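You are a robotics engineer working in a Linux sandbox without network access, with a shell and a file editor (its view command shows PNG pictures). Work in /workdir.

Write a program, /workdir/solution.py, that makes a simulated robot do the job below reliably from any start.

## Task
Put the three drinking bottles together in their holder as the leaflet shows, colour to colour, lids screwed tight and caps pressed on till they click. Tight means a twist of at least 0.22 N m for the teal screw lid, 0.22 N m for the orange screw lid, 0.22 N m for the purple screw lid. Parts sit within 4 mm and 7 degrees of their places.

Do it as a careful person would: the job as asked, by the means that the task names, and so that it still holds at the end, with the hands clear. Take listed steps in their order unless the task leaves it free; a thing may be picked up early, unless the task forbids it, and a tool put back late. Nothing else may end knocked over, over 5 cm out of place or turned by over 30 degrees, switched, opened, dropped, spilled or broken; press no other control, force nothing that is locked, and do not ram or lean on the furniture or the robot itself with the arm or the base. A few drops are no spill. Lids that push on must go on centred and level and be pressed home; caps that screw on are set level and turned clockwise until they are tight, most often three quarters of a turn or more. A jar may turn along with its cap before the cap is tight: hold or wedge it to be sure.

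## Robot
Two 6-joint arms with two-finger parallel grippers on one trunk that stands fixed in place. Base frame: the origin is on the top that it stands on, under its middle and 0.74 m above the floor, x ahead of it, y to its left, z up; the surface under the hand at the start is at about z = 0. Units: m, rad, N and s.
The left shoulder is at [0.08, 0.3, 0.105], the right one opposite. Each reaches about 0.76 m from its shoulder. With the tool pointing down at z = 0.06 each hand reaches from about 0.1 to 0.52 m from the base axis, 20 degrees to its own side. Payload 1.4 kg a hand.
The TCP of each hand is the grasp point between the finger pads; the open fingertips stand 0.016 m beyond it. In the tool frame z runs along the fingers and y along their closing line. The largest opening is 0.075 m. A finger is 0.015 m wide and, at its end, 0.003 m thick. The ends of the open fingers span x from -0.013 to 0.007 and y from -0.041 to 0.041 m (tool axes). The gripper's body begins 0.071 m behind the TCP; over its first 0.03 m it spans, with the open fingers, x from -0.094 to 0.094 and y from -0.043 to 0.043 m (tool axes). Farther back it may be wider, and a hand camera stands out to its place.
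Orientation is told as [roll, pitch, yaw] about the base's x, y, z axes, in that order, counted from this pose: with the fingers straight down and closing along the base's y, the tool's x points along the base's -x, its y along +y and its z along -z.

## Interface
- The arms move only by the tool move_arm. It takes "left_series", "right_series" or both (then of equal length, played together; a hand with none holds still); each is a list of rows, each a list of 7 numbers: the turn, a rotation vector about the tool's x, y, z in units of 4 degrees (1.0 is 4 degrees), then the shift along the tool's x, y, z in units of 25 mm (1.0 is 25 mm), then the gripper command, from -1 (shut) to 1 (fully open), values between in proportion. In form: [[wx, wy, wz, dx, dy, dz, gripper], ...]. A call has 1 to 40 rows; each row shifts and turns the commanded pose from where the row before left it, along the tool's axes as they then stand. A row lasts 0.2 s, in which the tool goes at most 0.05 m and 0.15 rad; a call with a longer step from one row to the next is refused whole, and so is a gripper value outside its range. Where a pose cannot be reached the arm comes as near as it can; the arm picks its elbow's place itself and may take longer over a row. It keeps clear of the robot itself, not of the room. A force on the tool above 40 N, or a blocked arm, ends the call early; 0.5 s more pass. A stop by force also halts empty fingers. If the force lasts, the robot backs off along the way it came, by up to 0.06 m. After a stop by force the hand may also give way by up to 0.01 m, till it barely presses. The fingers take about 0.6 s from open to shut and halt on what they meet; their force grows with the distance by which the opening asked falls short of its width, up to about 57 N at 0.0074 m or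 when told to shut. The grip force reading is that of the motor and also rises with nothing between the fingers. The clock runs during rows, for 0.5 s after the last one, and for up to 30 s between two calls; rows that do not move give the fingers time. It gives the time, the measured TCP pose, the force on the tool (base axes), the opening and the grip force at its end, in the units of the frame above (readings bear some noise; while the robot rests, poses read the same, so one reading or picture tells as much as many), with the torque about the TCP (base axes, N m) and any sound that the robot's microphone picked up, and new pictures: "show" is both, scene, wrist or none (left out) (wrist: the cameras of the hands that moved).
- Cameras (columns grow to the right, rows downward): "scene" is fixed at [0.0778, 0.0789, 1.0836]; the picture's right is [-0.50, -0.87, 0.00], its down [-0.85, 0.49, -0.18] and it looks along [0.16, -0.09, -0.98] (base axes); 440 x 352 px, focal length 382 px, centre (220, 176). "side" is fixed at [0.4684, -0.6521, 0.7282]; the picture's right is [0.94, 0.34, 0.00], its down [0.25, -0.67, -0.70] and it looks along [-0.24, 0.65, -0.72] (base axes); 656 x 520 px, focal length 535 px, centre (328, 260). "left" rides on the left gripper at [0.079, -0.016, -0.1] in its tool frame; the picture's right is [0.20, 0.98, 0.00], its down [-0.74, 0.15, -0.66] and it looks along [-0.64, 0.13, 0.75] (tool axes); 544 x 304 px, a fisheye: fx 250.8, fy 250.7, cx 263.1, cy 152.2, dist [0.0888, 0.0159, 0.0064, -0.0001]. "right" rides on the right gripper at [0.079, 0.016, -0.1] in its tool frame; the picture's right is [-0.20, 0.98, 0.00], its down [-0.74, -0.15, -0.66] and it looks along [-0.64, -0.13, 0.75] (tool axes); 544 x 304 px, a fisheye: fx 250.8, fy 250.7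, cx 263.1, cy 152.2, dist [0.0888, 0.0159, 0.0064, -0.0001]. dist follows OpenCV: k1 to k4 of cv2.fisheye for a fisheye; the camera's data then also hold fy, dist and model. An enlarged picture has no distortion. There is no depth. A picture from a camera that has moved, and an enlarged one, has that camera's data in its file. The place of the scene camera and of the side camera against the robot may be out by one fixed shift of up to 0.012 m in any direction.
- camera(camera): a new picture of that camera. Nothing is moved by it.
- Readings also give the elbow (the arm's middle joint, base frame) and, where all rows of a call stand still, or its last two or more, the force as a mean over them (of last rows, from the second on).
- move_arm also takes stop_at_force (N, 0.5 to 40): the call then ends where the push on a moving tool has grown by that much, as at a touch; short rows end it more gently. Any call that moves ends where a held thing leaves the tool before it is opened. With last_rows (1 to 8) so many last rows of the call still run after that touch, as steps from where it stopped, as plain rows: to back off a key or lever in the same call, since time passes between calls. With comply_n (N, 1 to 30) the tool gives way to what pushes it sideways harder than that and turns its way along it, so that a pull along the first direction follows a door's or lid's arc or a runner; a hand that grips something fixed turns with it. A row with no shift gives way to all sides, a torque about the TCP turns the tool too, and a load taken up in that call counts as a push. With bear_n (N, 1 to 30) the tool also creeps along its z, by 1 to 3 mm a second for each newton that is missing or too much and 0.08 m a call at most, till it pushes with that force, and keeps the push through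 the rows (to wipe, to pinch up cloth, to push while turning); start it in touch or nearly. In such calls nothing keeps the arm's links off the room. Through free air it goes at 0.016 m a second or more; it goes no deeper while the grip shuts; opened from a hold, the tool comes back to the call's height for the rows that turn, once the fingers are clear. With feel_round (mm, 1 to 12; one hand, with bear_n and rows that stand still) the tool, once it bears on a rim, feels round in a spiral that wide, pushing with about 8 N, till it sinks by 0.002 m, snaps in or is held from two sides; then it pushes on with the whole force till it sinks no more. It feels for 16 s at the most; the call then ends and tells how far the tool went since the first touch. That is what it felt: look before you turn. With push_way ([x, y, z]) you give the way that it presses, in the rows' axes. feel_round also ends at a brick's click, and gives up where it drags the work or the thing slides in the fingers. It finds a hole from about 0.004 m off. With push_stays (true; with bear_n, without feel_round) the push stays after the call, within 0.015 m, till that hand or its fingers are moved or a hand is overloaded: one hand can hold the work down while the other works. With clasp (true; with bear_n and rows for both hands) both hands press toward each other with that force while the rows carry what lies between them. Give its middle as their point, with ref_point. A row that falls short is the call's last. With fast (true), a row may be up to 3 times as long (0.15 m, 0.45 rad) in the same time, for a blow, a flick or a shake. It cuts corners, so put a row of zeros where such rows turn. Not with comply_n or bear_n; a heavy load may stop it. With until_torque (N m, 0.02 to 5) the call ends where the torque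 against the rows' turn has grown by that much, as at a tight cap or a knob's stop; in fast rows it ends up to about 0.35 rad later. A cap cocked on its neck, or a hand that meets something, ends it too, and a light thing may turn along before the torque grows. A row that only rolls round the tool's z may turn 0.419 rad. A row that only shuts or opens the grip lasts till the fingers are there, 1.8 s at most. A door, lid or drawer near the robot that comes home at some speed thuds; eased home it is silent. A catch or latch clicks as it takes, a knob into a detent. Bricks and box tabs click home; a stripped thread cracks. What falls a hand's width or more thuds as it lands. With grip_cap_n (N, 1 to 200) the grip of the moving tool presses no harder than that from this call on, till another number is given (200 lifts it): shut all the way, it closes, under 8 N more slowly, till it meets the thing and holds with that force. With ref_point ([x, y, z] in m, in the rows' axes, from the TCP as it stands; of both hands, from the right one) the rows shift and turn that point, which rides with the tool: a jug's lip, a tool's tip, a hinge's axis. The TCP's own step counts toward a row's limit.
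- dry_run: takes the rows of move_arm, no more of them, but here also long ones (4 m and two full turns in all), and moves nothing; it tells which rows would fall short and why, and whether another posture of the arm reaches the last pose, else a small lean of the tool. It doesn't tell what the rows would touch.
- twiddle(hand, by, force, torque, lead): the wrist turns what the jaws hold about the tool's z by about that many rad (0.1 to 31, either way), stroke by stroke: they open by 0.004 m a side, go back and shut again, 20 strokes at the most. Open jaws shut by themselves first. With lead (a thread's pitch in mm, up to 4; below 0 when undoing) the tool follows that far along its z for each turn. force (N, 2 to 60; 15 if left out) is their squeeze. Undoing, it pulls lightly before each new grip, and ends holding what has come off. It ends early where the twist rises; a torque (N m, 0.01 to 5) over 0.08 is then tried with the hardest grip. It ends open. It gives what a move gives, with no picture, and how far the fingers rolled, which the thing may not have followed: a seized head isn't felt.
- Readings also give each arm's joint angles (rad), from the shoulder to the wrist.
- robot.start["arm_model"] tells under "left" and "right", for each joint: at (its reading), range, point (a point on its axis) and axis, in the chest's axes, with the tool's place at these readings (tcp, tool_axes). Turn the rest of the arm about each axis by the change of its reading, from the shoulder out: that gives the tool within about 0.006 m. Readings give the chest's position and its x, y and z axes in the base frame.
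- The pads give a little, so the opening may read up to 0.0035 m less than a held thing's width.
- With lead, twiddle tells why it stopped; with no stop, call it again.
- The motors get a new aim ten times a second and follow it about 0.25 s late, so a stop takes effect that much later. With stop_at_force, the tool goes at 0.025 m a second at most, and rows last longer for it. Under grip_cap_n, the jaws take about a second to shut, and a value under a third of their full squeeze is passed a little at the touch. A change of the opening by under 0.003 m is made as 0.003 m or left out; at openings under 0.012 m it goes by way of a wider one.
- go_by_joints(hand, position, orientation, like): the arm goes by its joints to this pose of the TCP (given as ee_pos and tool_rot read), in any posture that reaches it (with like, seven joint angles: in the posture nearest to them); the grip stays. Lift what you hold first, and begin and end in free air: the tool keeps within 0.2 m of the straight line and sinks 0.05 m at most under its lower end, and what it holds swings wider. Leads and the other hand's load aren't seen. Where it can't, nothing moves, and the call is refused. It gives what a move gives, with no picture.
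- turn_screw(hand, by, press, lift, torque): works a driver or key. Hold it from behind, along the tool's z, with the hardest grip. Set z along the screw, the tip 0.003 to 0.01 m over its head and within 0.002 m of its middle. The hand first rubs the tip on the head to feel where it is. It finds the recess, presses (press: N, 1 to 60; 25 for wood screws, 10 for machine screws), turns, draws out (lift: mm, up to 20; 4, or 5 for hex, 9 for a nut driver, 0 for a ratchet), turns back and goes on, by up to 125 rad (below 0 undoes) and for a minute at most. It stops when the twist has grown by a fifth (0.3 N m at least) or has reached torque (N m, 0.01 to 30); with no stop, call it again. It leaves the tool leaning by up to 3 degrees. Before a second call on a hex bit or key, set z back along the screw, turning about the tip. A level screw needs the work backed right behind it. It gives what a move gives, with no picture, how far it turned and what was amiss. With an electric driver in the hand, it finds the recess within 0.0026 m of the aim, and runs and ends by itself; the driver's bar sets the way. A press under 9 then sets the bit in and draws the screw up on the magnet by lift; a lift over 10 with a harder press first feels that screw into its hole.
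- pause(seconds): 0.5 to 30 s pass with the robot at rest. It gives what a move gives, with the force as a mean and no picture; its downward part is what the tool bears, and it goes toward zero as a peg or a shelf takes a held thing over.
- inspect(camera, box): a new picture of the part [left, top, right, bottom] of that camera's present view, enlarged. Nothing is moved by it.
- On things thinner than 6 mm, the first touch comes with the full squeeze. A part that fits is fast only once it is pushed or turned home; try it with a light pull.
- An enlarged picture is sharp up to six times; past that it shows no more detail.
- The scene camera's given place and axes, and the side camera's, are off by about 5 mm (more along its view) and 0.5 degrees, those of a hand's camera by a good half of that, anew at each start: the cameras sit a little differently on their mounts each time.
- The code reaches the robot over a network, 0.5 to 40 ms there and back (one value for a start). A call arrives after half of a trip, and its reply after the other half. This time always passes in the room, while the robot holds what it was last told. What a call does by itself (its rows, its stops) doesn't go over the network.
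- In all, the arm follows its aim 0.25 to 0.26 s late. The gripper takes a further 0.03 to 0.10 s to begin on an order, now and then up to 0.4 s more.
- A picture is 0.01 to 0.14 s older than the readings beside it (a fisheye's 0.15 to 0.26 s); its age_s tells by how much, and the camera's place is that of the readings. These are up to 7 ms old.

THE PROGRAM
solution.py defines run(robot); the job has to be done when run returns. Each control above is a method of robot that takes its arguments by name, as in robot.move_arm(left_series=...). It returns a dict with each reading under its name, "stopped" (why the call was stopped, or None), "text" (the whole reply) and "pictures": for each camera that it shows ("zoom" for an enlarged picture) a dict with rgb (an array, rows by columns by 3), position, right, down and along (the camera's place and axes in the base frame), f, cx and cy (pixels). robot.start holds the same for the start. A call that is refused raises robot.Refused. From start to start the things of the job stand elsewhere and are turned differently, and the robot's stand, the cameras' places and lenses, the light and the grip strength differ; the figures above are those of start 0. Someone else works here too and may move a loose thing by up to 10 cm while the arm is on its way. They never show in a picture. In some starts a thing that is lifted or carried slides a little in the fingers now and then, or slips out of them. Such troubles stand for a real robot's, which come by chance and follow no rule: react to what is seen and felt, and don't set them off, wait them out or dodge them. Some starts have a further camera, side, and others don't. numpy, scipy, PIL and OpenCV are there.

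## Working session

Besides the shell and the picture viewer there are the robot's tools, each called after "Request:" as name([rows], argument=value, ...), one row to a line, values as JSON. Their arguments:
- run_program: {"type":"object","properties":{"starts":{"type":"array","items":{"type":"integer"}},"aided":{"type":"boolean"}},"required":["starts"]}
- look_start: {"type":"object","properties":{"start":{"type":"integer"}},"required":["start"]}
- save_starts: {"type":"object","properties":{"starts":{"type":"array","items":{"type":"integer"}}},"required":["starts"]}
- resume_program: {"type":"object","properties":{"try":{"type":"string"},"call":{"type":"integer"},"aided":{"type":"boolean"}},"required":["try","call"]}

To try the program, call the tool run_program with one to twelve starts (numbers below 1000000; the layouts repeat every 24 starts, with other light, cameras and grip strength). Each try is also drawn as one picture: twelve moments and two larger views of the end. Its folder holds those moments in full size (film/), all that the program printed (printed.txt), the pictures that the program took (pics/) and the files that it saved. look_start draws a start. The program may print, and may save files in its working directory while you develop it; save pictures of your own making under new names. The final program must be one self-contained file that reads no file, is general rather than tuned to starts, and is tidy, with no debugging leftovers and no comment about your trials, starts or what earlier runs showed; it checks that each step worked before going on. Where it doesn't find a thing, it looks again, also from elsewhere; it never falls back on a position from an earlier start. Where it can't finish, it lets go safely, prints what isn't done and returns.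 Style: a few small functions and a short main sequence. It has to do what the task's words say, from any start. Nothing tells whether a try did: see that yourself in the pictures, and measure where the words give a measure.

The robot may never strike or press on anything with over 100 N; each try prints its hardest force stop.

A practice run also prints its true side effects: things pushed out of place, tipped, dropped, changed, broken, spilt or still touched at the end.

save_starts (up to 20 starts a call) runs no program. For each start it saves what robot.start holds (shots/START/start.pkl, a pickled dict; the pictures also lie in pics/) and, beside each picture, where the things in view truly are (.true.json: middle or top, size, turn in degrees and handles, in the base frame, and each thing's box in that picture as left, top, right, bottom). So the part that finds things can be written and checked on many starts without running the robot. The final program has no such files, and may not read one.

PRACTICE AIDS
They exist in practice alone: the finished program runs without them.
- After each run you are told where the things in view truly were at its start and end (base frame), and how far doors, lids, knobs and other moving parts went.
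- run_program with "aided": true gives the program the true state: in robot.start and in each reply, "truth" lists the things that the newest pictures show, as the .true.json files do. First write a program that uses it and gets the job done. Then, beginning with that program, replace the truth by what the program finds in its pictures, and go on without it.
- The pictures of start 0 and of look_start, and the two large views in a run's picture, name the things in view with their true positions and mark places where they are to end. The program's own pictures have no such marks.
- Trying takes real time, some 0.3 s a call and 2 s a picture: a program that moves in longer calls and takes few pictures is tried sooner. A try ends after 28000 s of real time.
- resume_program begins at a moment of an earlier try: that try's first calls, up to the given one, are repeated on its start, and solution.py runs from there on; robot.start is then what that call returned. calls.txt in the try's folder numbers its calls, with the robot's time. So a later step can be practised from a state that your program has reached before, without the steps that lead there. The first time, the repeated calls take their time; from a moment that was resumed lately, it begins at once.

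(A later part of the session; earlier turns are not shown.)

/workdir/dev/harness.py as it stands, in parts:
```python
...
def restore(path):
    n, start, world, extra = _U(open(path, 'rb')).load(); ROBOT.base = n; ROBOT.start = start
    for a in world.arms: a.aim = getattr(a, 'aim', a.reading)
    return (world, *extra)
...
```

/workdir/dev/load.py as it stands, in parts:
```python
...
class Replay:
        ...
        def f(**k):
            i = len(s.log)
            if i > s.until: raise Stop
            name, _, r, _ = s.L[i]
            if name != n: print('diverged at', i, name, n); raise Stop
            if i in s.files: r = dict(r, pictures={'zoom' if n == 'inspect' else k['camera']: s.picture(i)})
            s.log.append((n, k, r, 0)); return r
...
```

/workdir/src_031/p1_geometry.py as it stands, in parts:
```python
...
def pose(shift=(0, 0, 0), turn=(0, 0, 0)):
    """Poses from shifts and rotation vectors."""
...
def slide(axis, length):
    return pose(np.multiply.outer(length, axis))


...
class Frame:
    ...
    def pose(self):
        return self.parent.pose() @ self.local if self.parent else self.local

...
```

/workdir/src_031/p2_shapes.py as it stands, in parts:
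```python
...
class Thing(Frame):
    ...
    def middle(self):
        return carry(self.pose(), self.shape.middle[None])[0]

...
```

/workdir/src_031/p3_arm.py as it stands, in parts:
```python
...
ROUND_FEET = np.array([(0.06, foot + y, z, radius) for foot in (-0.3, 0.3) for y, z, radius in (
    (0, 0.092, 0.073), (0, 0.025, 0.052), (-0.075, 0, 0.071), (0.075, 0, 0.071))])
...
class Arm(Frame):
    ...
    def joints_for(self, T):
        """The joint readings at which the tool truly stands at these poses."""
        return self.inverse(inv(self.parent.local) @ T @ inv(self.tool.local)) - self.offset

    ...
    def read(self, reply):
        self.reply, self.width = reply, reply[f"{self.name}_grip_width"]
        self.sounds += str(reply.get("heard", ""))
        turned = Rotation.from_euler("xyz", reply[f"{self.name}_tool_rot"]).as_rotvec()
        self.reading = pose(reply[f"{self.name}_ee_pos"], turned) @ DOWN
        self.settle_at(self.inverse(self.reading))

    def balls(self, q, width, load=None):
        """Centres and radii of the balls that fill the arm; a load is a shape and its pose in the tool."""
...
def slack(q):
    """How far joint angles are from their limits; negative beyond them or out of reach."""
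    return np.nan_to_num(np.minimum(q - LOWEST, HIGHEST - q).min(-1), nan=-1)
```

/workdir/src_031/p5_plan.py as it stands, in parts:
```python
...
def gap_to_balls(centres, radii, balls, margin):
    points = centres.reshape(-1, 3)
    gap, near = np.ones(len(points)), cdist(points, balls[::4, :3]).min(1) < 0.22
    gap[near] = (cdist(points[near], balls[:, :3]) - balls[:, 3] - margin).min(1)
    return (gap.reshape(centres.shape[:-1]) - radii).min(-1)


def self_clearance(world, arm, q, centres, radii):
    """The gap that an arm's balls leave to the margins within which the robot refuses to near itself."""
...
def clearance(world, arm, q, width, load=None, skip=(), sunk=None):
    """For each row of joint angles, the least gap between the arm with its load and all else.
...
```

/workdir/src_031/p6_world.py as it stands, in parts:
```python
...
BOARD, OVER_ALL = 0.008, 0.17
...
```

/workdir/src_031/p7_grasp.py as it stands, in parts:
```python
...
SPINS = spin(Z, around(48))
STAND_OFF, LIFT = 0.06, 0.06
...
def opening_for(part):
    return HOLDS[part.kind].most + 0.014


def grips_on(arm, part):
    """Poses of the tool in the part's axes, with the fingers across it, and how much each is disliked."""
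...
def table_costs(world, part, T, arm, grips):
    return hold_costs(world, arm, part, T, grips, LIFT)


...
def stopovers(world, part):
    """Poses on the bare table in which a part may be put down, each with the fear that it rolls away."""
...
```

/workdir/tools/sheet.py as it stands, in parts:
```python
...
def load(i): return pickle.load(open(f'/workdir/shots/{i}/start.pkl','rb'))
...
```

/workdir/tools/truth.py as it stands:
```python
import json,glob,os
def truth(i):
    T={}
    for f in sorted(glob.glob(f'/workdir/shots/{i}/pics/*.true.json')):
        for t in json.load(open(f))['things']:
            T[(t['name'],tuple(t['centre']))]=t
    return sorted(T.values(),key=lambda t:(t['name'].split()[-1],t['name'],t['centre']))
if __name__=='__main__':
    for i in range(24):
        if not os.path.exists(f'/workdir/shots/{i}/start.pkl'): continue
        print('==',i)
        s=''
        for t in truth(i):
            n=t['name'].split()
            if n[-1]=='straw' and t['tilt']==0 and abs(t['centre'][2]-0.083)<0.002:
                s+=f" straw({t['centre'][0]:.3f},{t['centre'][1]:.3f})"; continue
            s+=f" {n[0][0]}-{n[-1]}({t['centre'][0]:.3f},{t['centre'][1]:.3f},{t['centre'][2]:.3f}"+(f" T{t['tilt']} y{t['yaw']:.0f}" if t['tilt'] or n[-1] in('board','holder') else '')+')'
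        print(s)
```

```bash
cd /workdir; for s in 10 1 12; do echo == $s; grep -n -E "TROUBLE|INJECT|plan|found|set aside|width" runs/031_start$s/notes.txt | cut -c1-230 | head -50; done
```

```text
== 10
6:[11]   found tB[0.592 0.385 0.033]z-0.01 S[ 0.476 -0.152  0.079]z1.00 oL[ 0.385 -0.081  0.023]z1.00 oC[ 0.283 -0.201  0.022]z1.00 pB[0.252 0.328 0.061]z1.00 tL[ 0.31  -0.05   0.023]z1.00 oB[0.45  0.231 0.033]z0.01 U[0.305 0.508 
26:[30]   found K[0.255 0.451 0.042]z1.00 lost missing
28:[31] plan purple bottle 0.05009252237174627 left [-0.3239 -0.1099 -0.9397  0.      0.      0.078 ] [0.0036 0.0039 1.     0.2517 0.3413 0.008 ]
37:[41] width 0.0571 58.8
71:[79] plan orange bottle 2.540437508624765 left [-0.9377 -0.0615 -0.342   0.0066  0.0004  0.0804] [-0.0232 -0.9997  0.0048  0.4504  0.3005  0.028 ]
79:[88] width 0.0563 59.2
120:[132] plan teal bottle 15.387582972160281 left [-0.6304  0.1254  0.766   0.0032 -0.0068  0.0346] [ 0.9993 -0.0352 -0.0124  0.5354  0.3992  0.0269]
131:[143] TROUBLE the left hand does not get to its aim
139:[159] plan teal bottle 11.860152461939585 left [-0.7254  0.2462  0.6428  0.0031 -0.0074  0.0735] [ 0.9993 -0.0341 -0.0122  0.5358  0.3984  0.027 ]
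150:[171] width 0.0573 58.6
152:[172] set aside [[0.9445 0.3286 0.    ]
164:[190] plan teal bottle 2.330857137389965 left [-0.7813  0.5221 -0.342   0.0055 -0.0037  0.0804] [ 0.9451  0.3268 -0.0012  0.1201  0.1481  0.0304]
173:[200] width 0.0573 58.8
209:[239] plan basket 0.3010347058834869 left [-0.8201 -0.2784 -0.5     0.      0.      0.066 ] [0.005  0.0049 1.     0.3455 0.3453 0.0077]
217:[248] width 0.0458 58.5
219:[249] INJECT basket 5
221:[250] TROUBLE the left arm did not get there: the held thing left the tool (injected)
225:[262]   found K[0.529 0.188 0.041]z-1.00 lost missing
230:[266] plan basket 0.4797689948475433 left [-0.0501 -0.7644 -0.6428  0.      0.      0.066 ] [-0.0027  0.0072  1.      0.1718  0.512   0.0039]
239:[276] width 0.0466 59.0
272:[313] plan basket 0.5081767372868808 left [-0.7644 -0.0501 -0.6428  0.      0.      0.066 ] [0.0196 0.0021 0.9998 0.255  0.45   0.0087]
280:[322] width 0.0464 59.0
313:[359] plan basket 16.392717996871472 left [ 0.3571 -0.5345  0.766  -0.0075  0.0004  0.0346] [-0.0004 -0.0049 -1.      0.5293  0.1867  0.0741]
322:[369] width 0.0399 58.9
324:[370] TROUBLE no place to put the basket down
329:[382] TROUBLE no place to put the basket down
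332:[392] TROUBLE no place to put the basket down
335:[402] TROUBLE no place to put the basket down
338:[412] TROUBLE no place to put the basket down
341:[422] TROUBLE no place to put the basket down
344:[432] TROUBLE no place to put the basket down
347:[442] TROUBLE no place to put the basket down
350:[452] TROUBLE no place to put the basket down
353:[462] TROUBLE no place to put the basket down
356:[472] TROUBLE no place to put the basket down
357:[473] TROUBLE no place to put the basket down
358:TROUBLE no place to put the basket down
== 1
6:[11]   found tB[0.588 0.39  0.032]z0.00 S[ 0.46  -0.063  0.079]z1.00 oL[ 0.405 -0.055  0.023]z1.00 oC[ 0.24  -0.144  0.022]z1.00 pB[0.489 0.556 0.061]z1.00 tL[ 0.373 -0.216  0.022]z1.00 oB[0.429 0.367 0.061]z1.00 K[0.284 0.603 0
9:[13] plan orange bottle 0.014782942487300901 left [-0.4904 -0.0975 -0.866   0.      0.      0.078 ] [ 0.0036 -0.0008  1.      0.4285  0.3672  0.0042]
17:[22] width 0.0566 54.9
79:[83] plan purple bottle 0.07014067363811163 left [-0.4157 -0.2778 -0.866   0.      0.      0.078 ] [0.0116 0.01   0.9999 0.4889 0.5594 0.004 ]
87:[92] width 0.0555 54.7
119:[128] plan teal bottle 12.311504597351316 left [-0.8201  0.2784  0.5     0.0057 -0.0019  0.0145] [ 0.9909 -0.1345 -0.0013  0.5325  0.4018  0.0318]
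127:[137] width 0.057 54.4
129:[138] set aside [[ 0.4683 -0.8836  0.    ]
141:[156] plan teal bottle 4.560089952168738 right [-0.8898  0.3021 -0.342   0.0062 -0.0021  0.0804] [ 0.4497 -0.8927  0.0288  0.1796  0.0915  0.0268]
149:[165] width 0.0574 55.1
191:[210] plan basket 0.2157291595376765 right [-0.2784 -0.8201 -0.5     0.      0.      0.066 ] [ 0.0123 -0.0038  0.9999  0.2789  0.3354  0.0085]
202:[222] width 0.0466 55.4
204:[223] INJECT basket 3
206:[224] TROUBLE the right arm did not get there: the held thing left the tool (injected)
210:[236]   found K[0.131 0.311 0.045]z-0.71 lost missing
217:[250]   found K[0.133 0.317 0.026]z0.09 lost missing
223:[255] plan basket 0.24415328527091745 left [-0.571  -0.6511 -0.5     0.      0.      0.066 ] [ 0.0118 -0.0122  0.9999  0.2851  0.6084  0.0057]
228:[260]   found K[0.339 0.616 0.024]z0.07 lost missing
229:[260] TROUBLE the basket or a thing beside it does not show where it was
233:[272] plan basket 0.6289935684092052 left [-0.2066 -0.6087 -0.766   0.      0.      0.066 ] [ 0.0146 -0.0035  0.9999  0.1886  0.3948  0.0033]
241:[281] width 0.0462 55.0
274:[318] plan basket 2.848896626932201 left [ 0.8642 -0.0566 -0.5    -0.006   0.0004  0.0695] [-0.9876 -0.1314  0.0864  0.3758  0.6209  0.0204]
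282:[327] width 0.0466 55.3
318:[367] TROUBLE no basket is to be seen and reached
324:[381] TROUBLE no basket is to be seen and reached
333:[402] TROUBLE no basket is to be seen and reached
339:[416] TROUBLE no basket is to be seen and reached
345:[430] TROUBLE no basket is to be seen and reached
351:[444] TROUBLE no basket is to be seen and reached
357:[458] TROUBLE no basket is to be seen and reached
363:[472] TROUBLE no basket is to be seen and reached
369:[486] TROUBLE no basket is to be seen and reached
375:[500] TROUBLE no basket is to be seen and reached
379:[512] plan teal lid 0.16973789994812025 left [-0.5765  0.2843 -0.766   0.      0.      0.021 ] [ 0.0015  0.0032  1.      0.3715 -0.2099  0.0071]
388:[522] width 0.0547 55.0
426:[564] width 0.0546 54.0
432:[570] width 0.0555 54.3
437:[575] width 0.0562 55.0
442:[580] width 0.0554 54.8
447:[585] width 0.0544 55.0
452:[590] width 0.0555 55.1
457:[595] width 0.056 54.8
462:[600] width 0.0552 55.2
467:[605] width 0.0542 54.8
472:[610] width 0.0557 54.4
477:[615] width 0.0558 54.7
488:[631] plan purple lid 0.14125187291978863 right [-0.5345 -0.3571 -0.766   0.      0.      0.021 ] [ 0.0019  0.0074  1.      0.3718 -0.1339  0.0072]
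496:[640] width 0.0547 56.1
539:[686] width 0.0546 54.9
545:[692] width 0.0554 54.8
== 12
6:[11]   found tB[0.429 0.204 0.061]z1.00 S[ 0.469 -0.304  0.079]z1.00 oL[ 0.324 -0.296  0.022]z1.00 oC[ 0.144 -0.433  0.022]z1.00 pB[0.382 0.304 0.061]z1.00 tL[ 0.479 -0.25   0.027]z0.98 oB[0.483 0.129 0.061]z1.00 K[0.174 0.182 0
11:[15] plan orange bottle 0.014907254245443948 left [-0.4735  0.1607 -0.866   0.      0.      0.078 ] [0.0048 0.0014 1.     0.4828 0.1292 0.0043]
19:[24] width 0.0571 55.6
50:[59] plan teal bottle 0.018121026519689765 left [-0.4904  0.0975 -0.866   0.      0.      0.078 ] [0.0052 0.     1.     0.4287 0.1993 0.0059]
58:[68] width 0.0571 55.8
60:[69] TROUBLE the teal bottle slipped out of the fingers
64:[81]   found tB[0.432 0.205 0.061]z1.00 lost missing
69:[85] plan purple bottle 0.11742531718584709 left [-0.6414 -0.042  -0.766   0.      0.      0.078 ] [0.0095 0.0037 0.9999 0.3822 0.2976 0.0057]
77:[94] width 0.0571 55.6
106:[127] plan teal bottle 0.5771846605159544 left [-0.4904  0.0975 -0.866   0.      0.      0.06  ] [0.0118 0.0011 0.9999 0.4309 0.2043 0.0053]
114:[136] width 0.0554 56.4
149:[175] plan basket 0.2486083360843635 left [-0.8642 -0.0566 -0.5     0.      0.      0.066 ] [ 0.0105 -0.0048  0.9999  0.5053  0.2772  0.0046]
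157:[184] width 0.0465 56.0
192:[223] plan basket 0.27620778829288894 right [-0.0566 -0.8642 -0.5     0.      0.      0.066 ] [0.0135 0.0061 0.9999 0.1742 0.1767 0.0048]
200:[232] width 0.0455 56.4
202:[233] INJECT basket 0
204:[234] TROUBLE the right arm did not get there: the held thing left the tool (injected)
210:[248]   found K[0.122 0.296 0.026]z0.07 lost missing
215:[252] plan basket 0.2622824561577921 right [-0.383  -0.7767 -0.5     0.      0.      0.066 ] [0.0101 0.0015 0.9999 0.2618 0.2854 0.0106]
224:[262] width 0.0465 56.7
260:[302] TROUBLE no basket is to be seen and reached
268:[318] TROUBLE no basket is to be seen and reached
276:[334] TROUBLE no basket is to be seen and reached
284:[350] TROUBLE no basket is to be seen and reached
292:[366] TROUBLE no basket is to be seen and reached
301:[383] TROUBLE no basket is to be seen and reached
309:[399] TROUBLE no basket is to be seen and reached
317:[415] TROUBLE no basket is to be seen and reached
326:[432] TROUBLE no basket is to be seen and reached
334:[448] TROUBLE no basket is to be seen and reached
342:[464] TROUBLE no basket is to be seen and reached
348:[478] plan orange lid 0.2305907780106571 right [-0.4989 -0.0327 -0.866   0.      0.      0.021 ] [ 0.0089  0.0132  0.9999  0.3254 -0.2998  0.009 ]
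356:[487] width 0.0548 55.8
394:[529] width 0.0558 55.9
399:[534] width 0.0554 56.5
404:[539] width 0.0558 56.2
409:[544] width 0.0558 55.5
414:[549] width 0.0558 56.4
419:[554] width 0.0558 55.9
424:[559] width 0.0558 56.0
429:[564] width 0.0558 55.7
434:[569] width 0.0554 55.5
439:[574] width 0.0554 56.1
444:[579] width 0.0558 55.8
455:[595] plan purple lid 0.26279156179934154 right [-0.4735 -0.1607 -0.866   0.      0.      0.021 ] [ 0.0149  0.0078  0.9999  0.3604 -0.386   0.0079]
463:[604] width 0.0561 55.9
465:[605] INJECT purple lid 1
467:[606] TROUBLE the right arm did not get there: the held thing left the tool (injected)
473:[620]   found pL[ 0.368 -0.357  0.022]z1.00 lost missing
478:[624] plan purple lid 0.7287815855798163 right [-0.3354  0.0667 -0.9397  0.      0.      0.028 ] [ 0.0187  0.0022  0.9998  0.3669 -0.356   0.0066]
```

```bash
cd /workdir; cat dev/load.py; cat tools/tr.py | head -40; ls runs/031_start10 | head -40
```

```text
"""offline loader: exec the src modules + harness in this namespace"""
import sys, glob, os, tempfile, time, pickle, json
sys.path[:0] = ['/workdir/dev', '/workdir/tools']
os.makedirs('/tmp/w', exist_ok=True); os.chdir('/tmp/w')
exec(''.join(open(f).read() for f in sorted(glob.glob('/workdir/' + os.environ.get('SRC', 'src') + '/p[1-9]*.py'))) + open('/workdir/dev/harness.py').read())
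class _R:
    log = [0]; base = 0; start = None
    class Refused(Exception): pass
ROBOT = _R()
from truth import truth
from dbg import nearest, report
def note(*a):
    if not os.environ.get("QUIET"): print("   ", *a)

class Stop(BaseException): pass
class Replay:
    """returns the logged replies of a run, whatever is asked"""
    class Refused(Exception): pass
    def __init__(s, run):
        s.dir = f'/workdir/runs/{run}'; s.L = pickle.load(open(s.dir + '/log.pkl', 'rb'))
        s.start = s.L[0][2]; s.base = 0; s.until = 10 ** 9
        files = sorted((f for f in glob.glob(s.dir + '/pics/*.png') if not os.path.basename(f).startswith('000')), key=lambda f: int(os.path.basename(f).split('_')[0]))
        calls = [i for i, l in enumerate(s.L) if l[0] in ('inspect', 'camera')]
        assert len(files) == len(calls), (len(files), len(calls))
        s.files = dict(zip(calls, files))
    def picture(s, i):
        p = json.load(open(s.files[i][:-3] + 'json')); p['rgb'] = cv2.imread(s.files[i])[..., ::-1].copy()
        return p
    def __getattr__(s, n):
        if n.startswith('__') or n == 'troubles': raise AttributeError(n)
        def f(**k):
            i = len(s.log)
            if i > s.until: raise Stop
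            name, _, r, _ = s.L[i]
            if name != n: print('diverged at', i, name, n); raise Stop
            if i in s.files: r = dict(r, pictures={'zoom' if n == 'inspect' else k['camera']: s.picture(i)})
            s.log.append((n, k, r, 0)); return r
        return f
VIEWS = {}
_vi = View.__init__
def _vinit(self, world, picture, camera, offset):
    _vi(self, world, picture, camera, offset)
    if picture is not ROBOT.start['pictures'].get('scene') and all(picture is not p for p in ROBOT.start['pictures'].values()):
        VIEWS['last'] = self
        if len(ROBOT.log) - 1 == VIEWS.get('stop'): raise Stop
View.__init__ = _vinit
def replay(run, until, view=False, ck=None):
    """the world as it stood after call `until` (with view: just as that call's picture came in)"""
    global ROBOT
    ROBOT = Replay(run)
    cks = {int(f.split('_')[-1][:-4]): f for f in glob.glob(ROBOT.dir + '/ck_*_*.pkl')}
    n = max(k for k in cks if k < until) if ck is None else ck
    w, = restore(cks[n]); ROBOT.base = 0; ROBOT.log = ROBOT.L[:n + 1]; ROBOT.until = until
    VIEWS['stop'] = until if view else None
    kind = os.path.basename(cks[n]).split('_')[1]
    try:
        kinds = list(w.places)
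        for kind in kinds[kinds.index(kind):]:
            while any(p.is_open() for p in w.places[kind]): attempt(w, advance, kind, [p for p in w.places[kind] if p.is_open()])
            attempt(w, clear_hands)
    except Stop: pass
    VIEWS['stop'] = None
    return w
def sig(t, other=None):
    H = t.jacobian_against(other); return np.sqrt(np.diag(H @ t.belief.P @ H.T)) / spread(1, 1)
def show(view, name='m', sc=1):
    cv2.imwrite(f'/workdir/view/{name}.png', overlay(view, sc))
"""tr.py run word [from to]: true places of matching things whenever they change"""
import sys,pickle,numpy as np
L=pickle.load(open(f'/workdir/runs/{sys.argv[1]}/log.pkl','rb'))
a,b=(int(sys.argv[3]),int(sys.argv[4])) if len(sys.argv)>3 else (0,10**9)
seen=[]
for i,(n,k,r,dt) in enumerate(L):
    if a<=i<=b:
        for t in r.get('truth',[]):
            if sys.argv[2] in t['name']:
                c=np.r_[t['centre'],t['tilt']/2000]
                if not any(nm==t['name'] and np.abs(c-x).max()<.0025 for nm,x in seen[-40:]):
                    seen.append((t['name'],c)); print(i,t['name'],t['centre'],'tilt',t['tilt'],'yaw',t['yaw'])
calls.txt
ck_basket_230.pkl
ck_basket_252.pkl
ck_basket_303.pkl
ck_basket_349.pkl
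ck_basket_371.pkl
ck_basket_383.pkl
ck_basket_393.pkl
ck_basket_403.pkl
ck_basket_413.pkl
ck_basket_423.pkl
ck_basket_433.pkl
ck_basket_443.pkl
ck_basket_453.pkl
ck_basket_463.pkl
ck_bottle_121.pkl
ck_bottle_149.pkl
ck_bottle_180.pkl
ck_bottle_2.pkl
ck_bottle_69.pkl
film
film.png
log.pkl
notes.txt
ov
pics
printed.txt
solution.py
```

```bash
cd /workdir; export OMP_NUM_THREADS=1 OPENBLAS_NUM_THREADS=1; cat > dev/t_x.py <<'E'
exec(open('/workdir/dev/load.py').read())
w, = restore('/workdir/runs/031_start10/ck_basket_383.pkl')
arm = w.arms[0]; part = arm.load; grip = inv(part.local)[None]
print(grip.round(3), w.floor, len(w.bare[0]), (w.bare[1] > 0.025).sum())
n = 0; t0 = time.time()
for T, fear in stopovers(w, part):
    c = table_costs(w, part, T, arm, grip)
    tool = (T @ SPINS) @ grip[0]
    q = arm.joints_for(np.array([tool, tool @ slide(Z, -STAND_OFF), slide(Z, LIFT) @ tool]))
    room = slack(q).min(0)
    tips = tool[..., 2, 3] + 0.016 * tool[..., 2, 2] - np.abs(tool[..., 2, 1]) * opening_for(part) / 2
    able = (room > 0.03) & (tips > 0) & (tool[..., 2, 2] < 0.2)
    g = clearance(w, arm, q[0, able], opening_for(part), skip=[part], sunk=BOARD).max() if able.any() else None
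    if able.any(): print(T[:3, 3].round(3), T[:3, 2].round(2), c.min(), able.sum(), g)
    n += 1
print(n, time.time() - t0)
E
python dev/t_x.py | head -70
```

```text
[[[ 0.425  0.833  0.354 -0.001]
  [-0.641  0.553 -0.532  0.001]
  [-0.639 -0.001  0.769  0.034]
  [ 0.     0.     0.     1.   ]]] 0.008 9009 3531
[ 0.389 -0.227  0.019] [-0.52 -0.85  0.07] inf 1 -0.039190435972053954
[0.425 0.178 0.019] [0.94 0.34 0.07] inf 7 -0.03225601469962776
[0.452 0.347 0.019] [ 0.21 -0.97  0.07] inf 1 -0.02500287285670101
[0.106 0.463 0.019] [0.66 0.75 0.07] inf 1 -0.02147103137095713
[0.208 0.271 0.019] [0.59 0.8  0.07] inf 1 -0.034438542917825096
[0.433 0.336 0.019] [0.74 0.67 0.07] inf 7 -0.031551553879473324
[ 0.133 -0.09   0.019] [1.   0.02 0.07] inf 4 -0.01221246017999962
[0.403 0.367 0.019] [ 0.72 -0.69  0.07] inf 7 -0.01724999985098839
[0.166 0.085 0.019] [ 0.92 -0.37  0.07] inf 5 -0.02048054278061401
[0.148 0.05  0.019] [ 0.61 -0.79  0.07] inf 6 -0.0161926160164556
[0.083 0.075 0.019] [ 0.99 -0.1   0.07] inf 2 -0.02968222792328867
[0.226 0.158 0.019] [ 0.1  -0.99  0.07] inf 5 -0.016064727038145064
[0.44  0.357 0.019] [ 0.26 -0.96  0.07] inf 2 -0.025002872856700754
[ 0.333 -0.274  0.019] [ 0.99 -0.13  0.07] inf 1 -0.012212460179999524
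[ 0.121 -0.242  0.019] [-0.02 -1.    0.07] inf 7 -0.012212460179999551
[0.167 0.097 0.019] [ 0.9  -0.42  0.07] inf 5 -0.02048054278061412
[0.152 0.455 0.019] [0.22 0.97 0.07] inf 1 -0.03919043597205386
[0.426 0.255 0.019] [ 0.92 -0.39  0.07] inf 7 -0.02611253605100562
[0.425 0.344 0.019] [ 0.94 -0.34  0.07] inf 7 -0.01374999974295497
[0.455 0.355 0.019] [ 0.39 -0.92  0.07] inf 5 -0.020480542780613828
[0.426 0.146 0.019] [ 0.91 -0.4   0.07] inf 7 -0.032146120777273635
[ 0.22  -0.228  0.019] [-0.54 -0.84  0.07] inf 5 -0.022500000013038517
[0.475 0.268 0.019] [0.42 0.91 0.07] inf 6 -0.012212460179999426
[0.463 0.087 0.019] [ 0.72 -0.69  0.07] inf 7 -0.03179615254853799
[ 0.112 -0.023  0.019] [ 0.23 -0.97  0.07] inf 7 -0.01221246017999967
[ 0.27  -0.297  0.019] [ 0.8  -0.6   0.07] inf 2 -0.012212460179999406
[0.42  0.33  0.019] [0.54 0.84 0.07] inf 7 -0.03153190752742578
[0.465 0.078 0.019] [ 0.14 -0.99  0.07] inf 7 -0.01221246017999919
[0.489 0.178 0.019] [ 0.03 -1.    0.07] inf 5 -0.020480542780613717
307 0.5183849334716797
```

```bash
cd /workdir; grep -n -E "TROUBLE|INJECT|plan|found|set aside" runs/031_start20/notes.txt | cut -c1-230 | tail -42; python tools/tr.py 031_start20 "purple dust"; python tools/tr.py 031_start20 "straw" | tail -20
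```

```text
215:[242] plan basket 0.4550645373602302 left [-0.2462 -0.7254 -0.6428  0.      0.      0.066 ] [ 0.0123 -0.0007  0.9999  0.2092  0.5003  0.0027]
257:[289] plan basket 0.5171118335678141 left [-0.5051 -0.5759 -0.6428  0.      0.      0.066 ] [0.0129 0.0029 0.9999 0.2376 0.3648 0.0096]
298:[335] plan purple lid 0.12263989127530178 left [-0.3571  0.5345 -0.766   0.      0.      0.021 ] [ 0.0096  0.0048  0.9999  0.3724 -0.1856  0.0081]
308:[345] INJECT purple lid 3
310:[346] TROUBLE the left arm did not get there: the held thing left the tool (injected)
314:[358]   found pL[ 0.3   -0.109  0.022]z-1.00 lost missing
319:[362] plan teal lid 0.37318860794859743 right [-0.7644  0.0501 -0.6428  0.      0.      0.021 ] [ 0.0125  0.0002  0.9999  0.3723 -0.2619  0.0084]
435:[487] plan orange lid 0.5284215327183801 left [-0.4735  0.1607 -0.866   0.      0.      0.028 ] [ 0.0089  0.0042  1.      0.396  -0.086   0.0078]
552:[613] plan purple lid 16.288887667474704 right [-0.2066  0.6087  0.766   0.0014 -0.0043  0.0066] [-0.0103 -0.0054 -0.9999  0.2977 -0.1063  0.0447]
560:[621]   found pL[ 0.297 -0.105  0.025]z-1.00 lost missing
561:[621] TROUBLE the purple lid or a thing beside it does not show where it was
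567:[635] plan purple lid 14.843864202169165 right [ 0.7513 -0.1494  0.6428 -0.0053  0.001   0.0165] [-0.0256  0.003  -0.9997  0.2977 -0.1059  0.0445]
577:[645] set aside [[-0.1524  0.9883  0.    ]
589:[663] plan purple lid 0.8666408048529558 right [ 0.8898 -0.3021 -0.342   0.      0.      0.021 ] [-0.1317  0.9913 -0.0008  0.3614 -0.1952  0.0361]
710:[792] plan straw 0.7578035797121456 right [-0.8969 -0.4423  0.      0.      0.      0.145 ] [ 0.0256 -0.0035  0.9997  0.456  -0.1069  0.007 ]
761:[848] plan straw 1.2858331590787813 right [-0.8898 -0.3021 -0.342   0.      0.      0.145 ] [ 0.0266 -0.0048  0.9996  0.4561 -0.1823  0.0071]
810:[902] plan straw 1.6917186970102485 right [-0.9216 -0.1833 -0.342   0.      0.      0.145 ] [ 0.0263 -0.0039  0.9996  0.457  -0.259   0.0049]
860:[957] plan purple cap 0.6911355494232412 left [ 0.3759  0.3297 -0.866   0.      0.      0.029 ] [-0.3522 -0.0036  0.9359  0.2252 -0.1477  0.0101]
871:[968] INJECT purple cap 5
873:[969] TROUBLE the left arm did not get there: the held thing left the tool (injected)
877:[981]   found pC[ 0.34  -0.051  0.024]z0.01 lost missing
882:[985]   found pC[ 0.338 -0.054  0.026]z0.19 lost missing
890:[992] plan teal cap 0.8959531647706316 left [ 0.4157  0.2778 -0.866   0.      0.      0.029 ] [ 0.0251  0.0006  0.9997  0.1552 -0.179   0.0038]
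932:[1038] plan orange cap 0.9406865655647991 left [ 0.0566  0.8642 -0.5     0.      0.      0.023 ] [-0.1459 -0.2274  0.9628  0.235  -0.2984  0.0057]
971:[1081] plan purple cap 7.241520798743078 right [ 0.7404  0.6493 -0.1736 -0.0091 -0.      0.0302] [ 0.9174 -0.371   0.1439  0.3263 -0.0462  0.0197]
984:[1094] TROUBLE the purple cap met something: it fell short
994:[1111] TROUBLE the right arm cannot follow a straight line
998:[1122] set aside [[ 0.6592 -0.7519  0.    ]
1020:[1150] plan purple cap 1.5369672350412038 right [ 0.9377  0.0615 -0.342   0.      0.      0.023 ] [ 0.6382 -0.7602 -0.1217  0.2601 -0.1186  0.0319]
1060:[1186] TROUBLE the purple cap met something: stopped in row 2 (right hand): the arm was blocked; the commanded pose is now the measured one
1093:[1223] TROUBLE the purple cap met something: stopped in row 2 (right hand): the arm was blocked; the commanded pose is now the measured one
1098:[1235]   found lost V missing
1100:[1236] TROUBLE no place to put the purple cap down
1121:[1262] TROUBLE the purple cap met something: stopped in row 2 (right hand): the arm was blocked; the commanded pose is now the measured one
1182:[1325] TROUBLE the purple cap does not show in the fingers
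1189:[1339] TROUBLE no place to put the purple cap down
1249:[1401] TROUBLE the purple cap does not show in the fingers
1255:[1414]   found V[ 0.472 -0.099  0.027]z1.00 lost missing
1263:[1421] TROUBLE the purple cap does not show in the fingers
1265:[1423] set aside [[ 0.      0.      1.    ]
1285:[1449] plan purple cap 18.774097606504746 left [ 0.7813  0.5221  0.342  -0.0055 -0.0037  0.0106] [-0.4751  0.5359 -0.6979  0.4431  0.0297  0.0387]
1293:TROUBLE the purple cap or a thing beside it does not show where it was
0 purple dust cap [0.221, -0.146, 0.024] tilt 22 yaw 123.0
968 purple dust cap [0.222, -0.147, 0.079] tilt 22 yaw 123.0
969 purple dust cap [0.342, -0.05, 0.021] tilt 99 yaw 72.0
1090 purple dust cap [0.344, -0.046, 0.019] tilt 90 yaw 90.0
1094 purple dust cap [0.334, -0.043, 0.052] tilt 81 yaw 84.0
1096 purple dust cap [0.334, -0.042, 0.082] tilt 81 yaw 84.0
1097 purple dust cap [0.103, -0.462, 0.24] tilt 112 yaw 14.0
1107 purple dust cap [0.345, 0.034, 0.218] tilt 154 yaw 169.0
1113 purple dust cap [0.105, -0.466, 0.237] tilt 112 yaw 14.0
1123 purple dust cap [0.273, -0.128, 0.079] tilt 91 yaw 41.0
1126 purple dust cap [0.272, -0.129, 0.028] tilt 90 yaw 41.0
1127 purple dust cap [0.282, -0.121, 0.027] tilt 90 yaw 41.0
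1161 purple dust cap [0.27, -0.13, 0.084] tilt 90 yaw 40.0
1162 purple dust cap [0.35, 0.027, 0.216] tilt 179 yaw -107.0
1165 purple dust cap [0.347, 0.026, 0.19] tilt 179 yaw -107.0
1168 purple dust cap [0.35, 0.025, 0.191] tilt 180 yaw -107.0
1171 purple dust cap [0.351, 0.028, 0.187] tilt 177 yaw -106.0
1186 purple dust cap [0.349, 0.031, 0.19] tilt 177 yaw -100.0
1188 purple dust cap [0.352, 0.027, 0.204] tilt 178 yaw -101.0
1189 purple dust cap [0.101, -0.455, 0.261] tilt 146 yaw 72.0
1199 purple dust cap [0.349, 0.022, 0.209] tilt 176 yaw 156.0
1204 purple dust cap [0.353, 0.026, 0.192] tilt 170 yaw 156.0
1207 purple dust cap [0.359, 0.03, 0.188] tilt 171 yaw 155.0
1208 purple dust cap [0.358, 0.027, 0.188] tilt 171 yaw 154.0
1223 purple dust cap [0.363, 0.026, 0.189] tilt 170 yaw 149.0
1225 purple dust cap [0.357, 0.025, 0.204] tilt 169 yaw 150.0
1226 purple dust cap [0.105, -0.457, 0.261] tilt 143 yaw 71.0
1236 purple dust cap [0.102, -0.457, 0.258] tilt 143 yaw 71.0
1247 purple dust cap [0.347, 0.024, 0.214] tilt 168 yaw 163.0
1262 purple dust cap [0.361, 0.029, 0.194] tilt 171 yaw 159.0
1264 purple dust cap [0.356, 0.025, 0.207] tilt 169 yaw 160.0
1276 purple dust cap [0.348, 0.024, 0.211] tilt 167 yaw 156.0
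1280 purple dust cap [0.351, 0.025, 0.189] tilt 167 yaw 156.0
1297 purple dust cap [0.365, 0.025, 0.167] tilt 124 yaw 132.0
1298 purple dust cap [0.365, 0.024, 0.167] tilt 118 yaw 126.0
1299 purple dust cap [0.358, 0.023, 0.17] tilt 117 yaw 124.0
1300 purple dust cap [0.349, 0.023, 0.173] tilt 117 yaw 125.0
1307 purple dust cap [0.358, 0.026, 0.169] tilt 118 yaw 124.0
1315 purple dust cap [0.365, 0.03, 0.166] tilt 110 yaw 119.0
1316 purple dust cap [0.374, 0.03, 0.164] tilt 110 yaw 120.0
1317 purple dust cap [0.377, 0.027, 0.163] tilt 110 yaw 120.0
1327 purple dust cap [0.369, 0.029, 0.188] tilt 109 yaw 121.0
1328 purple dust cap [0.368, 0.029, 0.221] tilt 109 yaw 122.0
1329 purple dust cap [0.102, -0.461, 0.27] tilt 96 yaw 27.0
1350 purple dust cap [0.367, 0.036, 0.227] tilt 115 yaw 147.0
1355 purple dust cap [0.344, 0.024, 0.198] tilt 117 yaw 148.0
1358 purple dust cap [0.345, 0.027, 0.19] tilt 119 yaw 150.0
1365 purple dust cap [0.349, 0.031, 0.19] tilt 117 yaw 146.0
1366 purple dust cap [0.359, 0.031, 0.185] tilt 57 yaw 67.0
1367 purple dust cap [0.359, 0.031, 0.184] tilt 51 yaw 62.0
1368 purple dust cap [0.354, 0.031, 0.184] tilt 48 yaw 61.0
1374 purple dust cap [0.324, 0.027, 0.191] tilt 55 yaw 65.0
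1375 purple dust cap [0.327, 0.025, 0.19] tilt 57 yaw 67.0
1376 purple dust cap [0.33, 0.023, 0.19] tilt 57 yaw 68.0
1378 purple dust cap [0.334, 0.022, 0.187] tilt 45 yaw 60.0
1383 purple dust cap [0.308, 0.022, 0.194] tilt 38 yaw 58.0
1384 purple dust cap [0.303, 0.012, 0.2] tilt 38 yaw 59.0
1385 purple dust cap [0.306, 0.007, 0.2] tilt 38 yaw 60.0
1386 purple dust cap [0.306, 0.006, 0.206] tilt 40 yaw 61.0
1387 purple dust cap [0.308, 0.013, 0.212] tilt 41 yaw 61.0
1392 purple dust cap [0.302, 0.02, 0.245] tilt 54 yaw 70.0
1403 purple dust cap [0.302, 0.021, 0.273] tilt 54 yaw 70.0
1404 purple dust cap [0.301, 0.019, 0.304] tilt 54 yaw 70.0
1405 purple dust cap [0.104, -0.472, 0.281] tilt 19 yaw -44.0
1415 purple dust cap [0.312, 0.026, 0.29] tilt 54 yaw 51.0
1423 purple dust cap [0.312, 0.025, 0.321] tilt 54 yaw 51.0
1424 purple dust cap [0.409, -0.123, 0.176] tilt 38 yaw 74.0
1431 purple dust cap [0.418, -0.13, 0.122] tilt 31 yaw 65.0
1432 purple dust cap [0.42, -0.129, 0.11] tilt 31 yaw 65.0
1434 purple dust cap [0.436, 0.002, 0.024] tilt 110 yaw 142.0
1435 purple dust cap [0.437, 0.034, 0.02] tilt 90 yaw 131.0
1300 white straw [0.342, 0.197, 0.099] tilt 5 yaw -25.0
1314 white straw [0.338, 0.027, 0.097] tilt 8 yaw -44.0
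1315 white straw [0.341, 0.027, 0.096] tilt 6 yaw -44.0
1319 white straw [0.347, 0.025, 0.094] tilt 1 yaw -43.0
1374 white straw [0.327, 0.022, 0.103] tilt 16 yaw -46.0
1374 white straw [0.335, 0.111, 0.102] tilt 9 yaw -40.0
1374 white straw [0.335, 0.197, 0.102] tilt 9 yaw -26.0
1375 white straw [0.33, 0.021, 0.102] tilt 15 yaw -46.0
1375 white straw [0.338, 0.197, 0.101] tilt 7 yaw -25.0
1376 white straw [0.338, 0.111, 0.1] tilt 6 yaw -40.0
1383 white straw [0.309, 0.019, 0.108] tilt 22 yaw -49.0
1383 white straw [0.316, 0.11, 0.108] tilt 16 yaw -41.0
1383 white straw [0.317, 0.196, 0.108] tilt 16 yaw -26.0
1384 white straw [0.315, 0.019, 0.108] tilt 22 yaw -66.0
1384 white straw [0.321, 0.111, 0.107] tilt 14 yaw -41.0
1384 white straw [0.322, 0.196, 0.106] tilt 15 yaw -27.0
1385 white straw [0.318, 0.018, 0.107] tilt 20 yaw -89.0
1385 white straw [0.324, 0.11, 0.106] tilt 13 yaw -41.0
1385 white straw [0.325, 0.196, 0.106] tilt 14 yaw -26.0
1387 white straw [0.348, 0.109, 0.093] tilt 0 yaw -44.0
```

```bash
cd /workdir; for f in runs/*/notes.txt; do awk -v f=$f '/\] plan /{p=$0; n++} /TROUBLE/ && /(slipped|left the tool)/ && !/injected/ {split(p,a," "); print f, "pick#" n, a[3], a[4], substr($0,1,120)}' $f; done; ls -d runs/02[2-9]* runs/03* | wc -l
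```

```text
runs/024_start15/notes.txt pick#8 basket 1.4607905945795407 [299] TROUBLE the right arm was stopped on its way: stopped in row 17 (right hand): the held thing left the tool; the co
runs/025_start4/notes.txt pick#12 straw 1.3188788122669175 [861] TROUBLE the straw slipped out of the fingers
runs/030_start42/notes.txt pick#1 teal bottle [35] TROUBLE the left arm did not get there: stopped in row 4 (left hand): the held thing left the tool; the commanded p
runs/030_start43/notes.txt pick#1 teal bottle [103] TROUBLE the left arm did not get there: stopped in row 4 (left hand): the held thing left the tool; the commanded 
runs/031_start12/notes.txt pick#2 teal bottle [69] TROUBLE the teal bottle slipped out of the fingers
50
```

```bash
cd /workdir; for f in runs/02[5-9]*/notes.txt runs/03*/notes.txt; do awk -v f=$f '/\] plan /{p=$0; n++} /TROUBLE/ && !/(slipped|left the tool|no basket is|no place to put)/ {split(p,a," "); print f, "pick#" n, substr($0,1,120)}' $f; done | sed 's/runs.//; s/.notes.txt//'
```

```text
025_start13 pick#7 [345] TROUBLE the basket does not sit at its place
025_start13 pick#8 [394] TROUBLE the basket does not sit at its place
025_start13 pick#9 [444] TROUBLE the basket does not sit at its place
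025_start13 pick#10 [503] TROUBLE the basket does not sit at its place
025_start13 pick#13 [741] TROUBLE the orange lid met something: stopped in row 2 (right hand): the arm was blocked; the commanded pose is no
025_start13 pick#13 [778] TROUBLE the orange lid met something: stopped in row 2 (right hand): the arm was blocked; the commanded pose is no
025_start13 pick#14 [1278] TROUBLE no lid is to be seen and reached
025_start13 pick#14 [1408] TROUBLE no lid is to be seen and reached
025_start13 pick#14 TROUBLE no lid is to be seen and reached
025_start16 pick#5 [277] TROUBLE the basket does not sit at its place
025_start16 pick#9 [473] TROUBLE the basket does not sit at its place
025_start16 pick#10 [503] TROUBLE the basket does not show in the fingers
025_start16 pick#10 [519] TROUBLE the basket does not show in the fingers
025_start16 pick#10 [537] TROUBLE the basket met something: it fell short
025_start16 pick#10 [556] TROUBLE the basket does not show in the fingers
025_start16 pick#10 [572] TROUBLE the basket does not show in the fingers
025_start16 pick#10 [590] TROUBLE the basket met something: it fell short
025_start16 pick#10 TROUBLE the left arm was stopped on its way: None
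025_start26 pick#9 [677] TROUBLE the orange lid does not go in
025_start26 pick#9 [742] TROUBLE the right arm cannot follow a straight line
025_start27 pick#4 [324] TROUBLE the teal bottle does not go in
025_start27 pick#4 [422] TROUBLE the teal bottle does not go in
025_start30 pick#2 [170] TROUBLE the teal bottle does not go in
025_start30 pick#4 [303] TROUBLE the basket does not sit at its place
025_start30 pick#7 [427] TROUBLE the teal bottle does not show where it was
025_start30 pick#7 [525] TROUBLE the basket does not go in
025_start30 pick#7 [546] TROUBLE the basket met something: it fell short
025_start30 pick#7 [550] TROUBLE the right arm was stopped on its way: None
025_start30 pick#7 [646] TROUBLE the teal bottle does not show where it was
025_start30 pick#8 [705] TROUBLE the teal bottle does not show where it was
025_start30 pick#8 TROUBLE the teal bottle does not show where it was
025_start31 pick#5 [254] TROUBLE the basket or a thing beside it does not show where it was
025_start31 pick#7 [409] TROUBLE the basket does not go in
025_start31 pick#7 [502] TROUBLE the basket does not go in
025_start32 pick#2 [142] TROUBLE the orange bottle does not go in
025_start32 pick#14 [1054] TROUBLE the left arm cannot follow a straight line
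025_start32 pick#16 [1125] TROUBLE the fingers closed to 0 mm on the teal cap
025_start32 pick#17 [1150] TROUBLE the fingers closed to 0 mm on the teal cap
025_start32 pick#18 [1172] TROUBLE the teal cap or a thing beside it does not show where it was
025_start32 pick#19 [1215] TROUBLE the left arm was stopped on its way: None
025_start35 pick#4 [213] TROUBLE the purple bottle met something: it fell short
025_start35 pick#5 [309] TROUBLE the basket does not sit at its place
025_start35 pick#6 [359] TROUBLE the basket does not sit at its place
025_start35 pick#10 [650] TROUBLE the stroke was stopped: stopped in row 14 (left hand): the force on the tool passed its limit at 40 N (the
025_start35 pick#18 [1305] TROUBLE the left arm cannot follow a straight line
025_start36 pick#4 [212] TROUBLE the basket does not sit at its place
025_start36 pick#5 [263] TROUBLE the basket does not sit at its place
025_start36 pick#6 [313] TROUBLE the basket does not sit at its place
025_start36 pick#7 [392] TROUBLE the basket does not sit at its place
025_start36 pick#8 [518] TROUBLE the basket does not sit at its place
025_start38 pick#1 [93] TROUBLE the orange bottle does not go in
025_start38 pick#3 [198] TROUBLE the purple bottle or a thing beside it does not show where it was
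025_start4 pick#13 [928] TROUBLE no straw is to be seen and reached
025_start4 pick#13 [939] TROUBLE no straw is to be seen and reached
025_start4 pick#13 [950] TROUBLE no straw is to be seen and reached
025_start4 pick#13 [961] TROUBLE no straw is to be seen and reached
025_start4 pick#13 [972] TROUBLE no straw is to be seen and reached
025_start4 pick#13 [983] TROUBLE no straw is to be seen and reached
025_start4 pick#13 [994] TROUBLE no straw is to be seen and reached
025_start4 pick#13 TROUBLE no straw is to be seen and reached
025_start42 pick#5 [327] TROUBLE the basket does not sit at its place
025_start42 pick#8 [534] TROUBLE the basket does not go in
025_start42 pick#8 [551] TROUBLE the orange bottle does not show where it was
025_start42 pick#9 [662] TROUBLE the basket does not go in
025_start42 pick#9 [678] TROUBLE the orange bottle does not show where it was
025_start42 pick#10 [782] TROUBLE the basket met something: it fell short
025_start42 pick#10 [853] TROUBLE the basket met something: it fell short
025_start42 pick#11 [975] TROUBLE the basket does not go in
025_start42 pick#11 TROUBLE the orange bottle does not show where it was
030_start23 pick#6 [284] TROUBLE the basket or a thing beside it does not show where it was
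030_start28 pick#7 [331] TROUBLE the basket does not show in the fingers
030_start30 pick#4 [249] TROUBLE the basket or a thing beside it does not show where it was
030_start42 pick#2 [182] TROUBLE the orange bottle or a thing beside it does not show where it was
030_start42 pick#3 [315] TROUBLE the orange bottle or a thing beside it does not show where it was
031_start1 pick#6 [260] TROUBLE the basket or a thing beside it does not show where it was
031_start10 pick#3 [143] TROUBLE the left hand does not get to its aim
031_start15 pick#10 [536] TROUBLE the orange lid or a thing beside it does not show where it was
031_start20 pick#11 [621] TROUBLE the purple lid or a thing beside it does not show where it was
031_start20 pick#20 [1094] TROUBLE the purple cap met something: it fell short
031_start20 pick#20 [1111] TROUBLE the right arm cannot follow a straight line
031_start20 pick#21 [1186] TROUBLE the purple cap met something: stopped in row 2 (right hand): the arm was blocked; the commanded pose is n
031_start20 pick#21 [1223] TROUBLE the purple cap met something: stopped in row 2 (right hand): the arm was blocked; the commanded pose is n
031_start20 pick#21 [1262] TROUBLE the purple cap met something: stopped in row 2 (right hand): the arm was blocked; the commanded pose is n
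031_start20 pick#21 [1325] TROUBLE the purple cap does not show in the fingers
031_start20 pick#21 [1401] TROUBLE the purple cap does not show in the fingers
031_start20 pick#21 [1421] TROUBLE the purple cap does not show in the fingers
031_start20 pick#22 TROUBLE the purple cap or a thing beside it does not show where it was
031_start23 pick#11 [1109] TROUBLE the hand met something on its way to the teal lid
031_start3 pick#3 [129] TROUBLE the teal bottle or a thing beside it does not show where it was
031_start7 pick#19 [1074] TROUBLE the left arm cannot follow a straight line
```

```bash
cd /workdir; export OMP_NUM_THREADS=1 OPENBLAS_NUM_THREADS=1; ls runs/031_start1/ck_basket* runs/031_start12/ck_basket* | head -30 | tr '\n' ' '; cat > dev/t_x.py <<'E'
exec(open('/workdir/dev/load.py').read())
for run, n in (('031_start1', 382), ('031_start12', 319)):
    cks = {int(f.split('_')[-1][:-4]): f for f in glob.glob(f'/workdir/runs/{run}/ck_*_*.pkl')}
    w, = restore(cks[min(cks, key=lambda k: abs(k - n))])
    part = [p for p in w.parts['basket'] if not p.parent][0]
    T = part.pose(); print(run, T[:3, 3].round(3), T[:3, 2].round(2), part.middle().round(3))
    for arm in w.arms:
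        grips, dis = grips_on(arm, part)
        tool = (T @ SPINS)[:, None] @ grips
        q = arm.joints_for(np.array([tool, tool @ slide(Z, -STAND_OFF), slide(Z, LIFT / 2) @ tool, slide(Z, LIFT) @ tool]))
        room = slack(q)
        tips = tool[..., 2, 3] + 0.016 * tool[..., 2, 2] - np.abs(tool[..., 2, 1]) * opening_for(part) / 2
        for name, able in (('all', (room.min(0) > 0.03) & (tips > 0)), ('at', (room[0] > 0.0) & (tips > -0.003))):
            able &= tool[..., 2, 2] < 0.2
            if able.any():
                g = clearance(w, arm, q[0, able], opening_for(part), skip=[part], sunk=BOARD)
                k = g.argmax()
                c, r = arm.balls(q[0, able][k:k+1], opening_for(part))
                print(arm.name, name, able.sum(), g.max().round(4), tool[able][k][:3, 2].round(2), room[:, able][:, k].round(2), 'self', self_clearance(w, arm, q[0, able][k:k+1], c, r).round(4), 'feet', gap_to_balls(c[..., 10:, :], r[10:], ROUND_FEET, 0).round(4))
            else: print(arm.name, name, 'none')
E
python dev/t_x.py
```

```text
runs/031_start1/ck_basket_200.pkl runs/031_start1/ck_basket_226.pkl runs/031_start1/ck_basket_262.pkl runs/031_start1/ck_basket_308.pkl runs/031_start1/ck_basket_355.pkl runs/031_start1/ck_basket_369.pkl runs/031_start1/ck_basket_389.pkl runs/031_start1/ck_basket_404.pkl runs/031_start1/ck_basket_418.pkl runs/031_start1/ck_basket_432.pkl runs/031_start1/ck_basket_446.pkl runs/031_start1/ck_basket_460.pkl runs/031_start1/ck_basket_474.pkl runs/031_start1/ck_basket_488.pkl runs/031_start1/ck_basket_975.pkl runs/031_start1/ck_basket_988.pkl runs/031_start12/ck_basket_166.pkl runs/031_start12/ck_basket_212.pkl runs/031_start12/ck_basket_237.pkl runs/031_start12/ck_basket_290.pkl runs/031_start12/ck_basket_305.pkl runs/031_start12/ck_basket_321.pkl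 runs/031_start12/ck_basket_337.pkl runs/031_start12/ck_basket_353.pkl runs/031_start12/ck_basket_369.pkl runs/031_start12/ck_basket_386.pkl runs/031_start12/ck_basket_402.pkl runs/031_start12/ck_basket_418.pkl runs/031_start12/ck_basket_435.pkl runs/031_start12/ck_basket_451.pkl 031_start1 [0.153 0.345 0.023] [-0.56 -0.82  0.09] [0.132 0.315 0.026]
left all 256 -0.003 [-0.29 -0.32 -0.9 ] [0.31 0.07 0.17 0.03] self [-0.0089] feet [-0.0089]
left at 1566 -0.0019 [-0.66 -0.05 -0.75] [ 0.19 -0.04  0.06 -0.07] self [-0.0057] feet [-0.0057]
right all 331 -0.0107 [-0.42  0.63 -0.65] [0.48 0.62 0.4  0.27] self [-0.0277] feet [-0.0277]
right at 686 -0.0098 [-0.15  0.63 -0.77] [ 0.29  0.52  0.14 -1.  ] self [-0.0295] feet [-0.0295]
031_start12 [0.107 0.264 0.023] [0.42 0.91 0.07] [0.123 0.297 0.026]
left all 252 -0.0032 [-0.28 -0.17 -0.94] [0.32 0.08 0.18 0.05] self [-0.0097] feet [-0.0097]
left at 1571 -0.0013 [-0.62 -0.2  -0.76] [ 0.2  -0.02  0.07 -0.06] self [-0.0039] feet [-0.0039]
right all 257 -0.0068 [-0.29  0.74 -0.61] [0.56 0.77 0.49 0.38] self [-0.0203] feet [-0.0203]
right at 520 -0.0068 [-0.29  0.74 -0.61] [0.56 0.77 0.49 0.38] self [-0.0203] feet [-0.0203]
```

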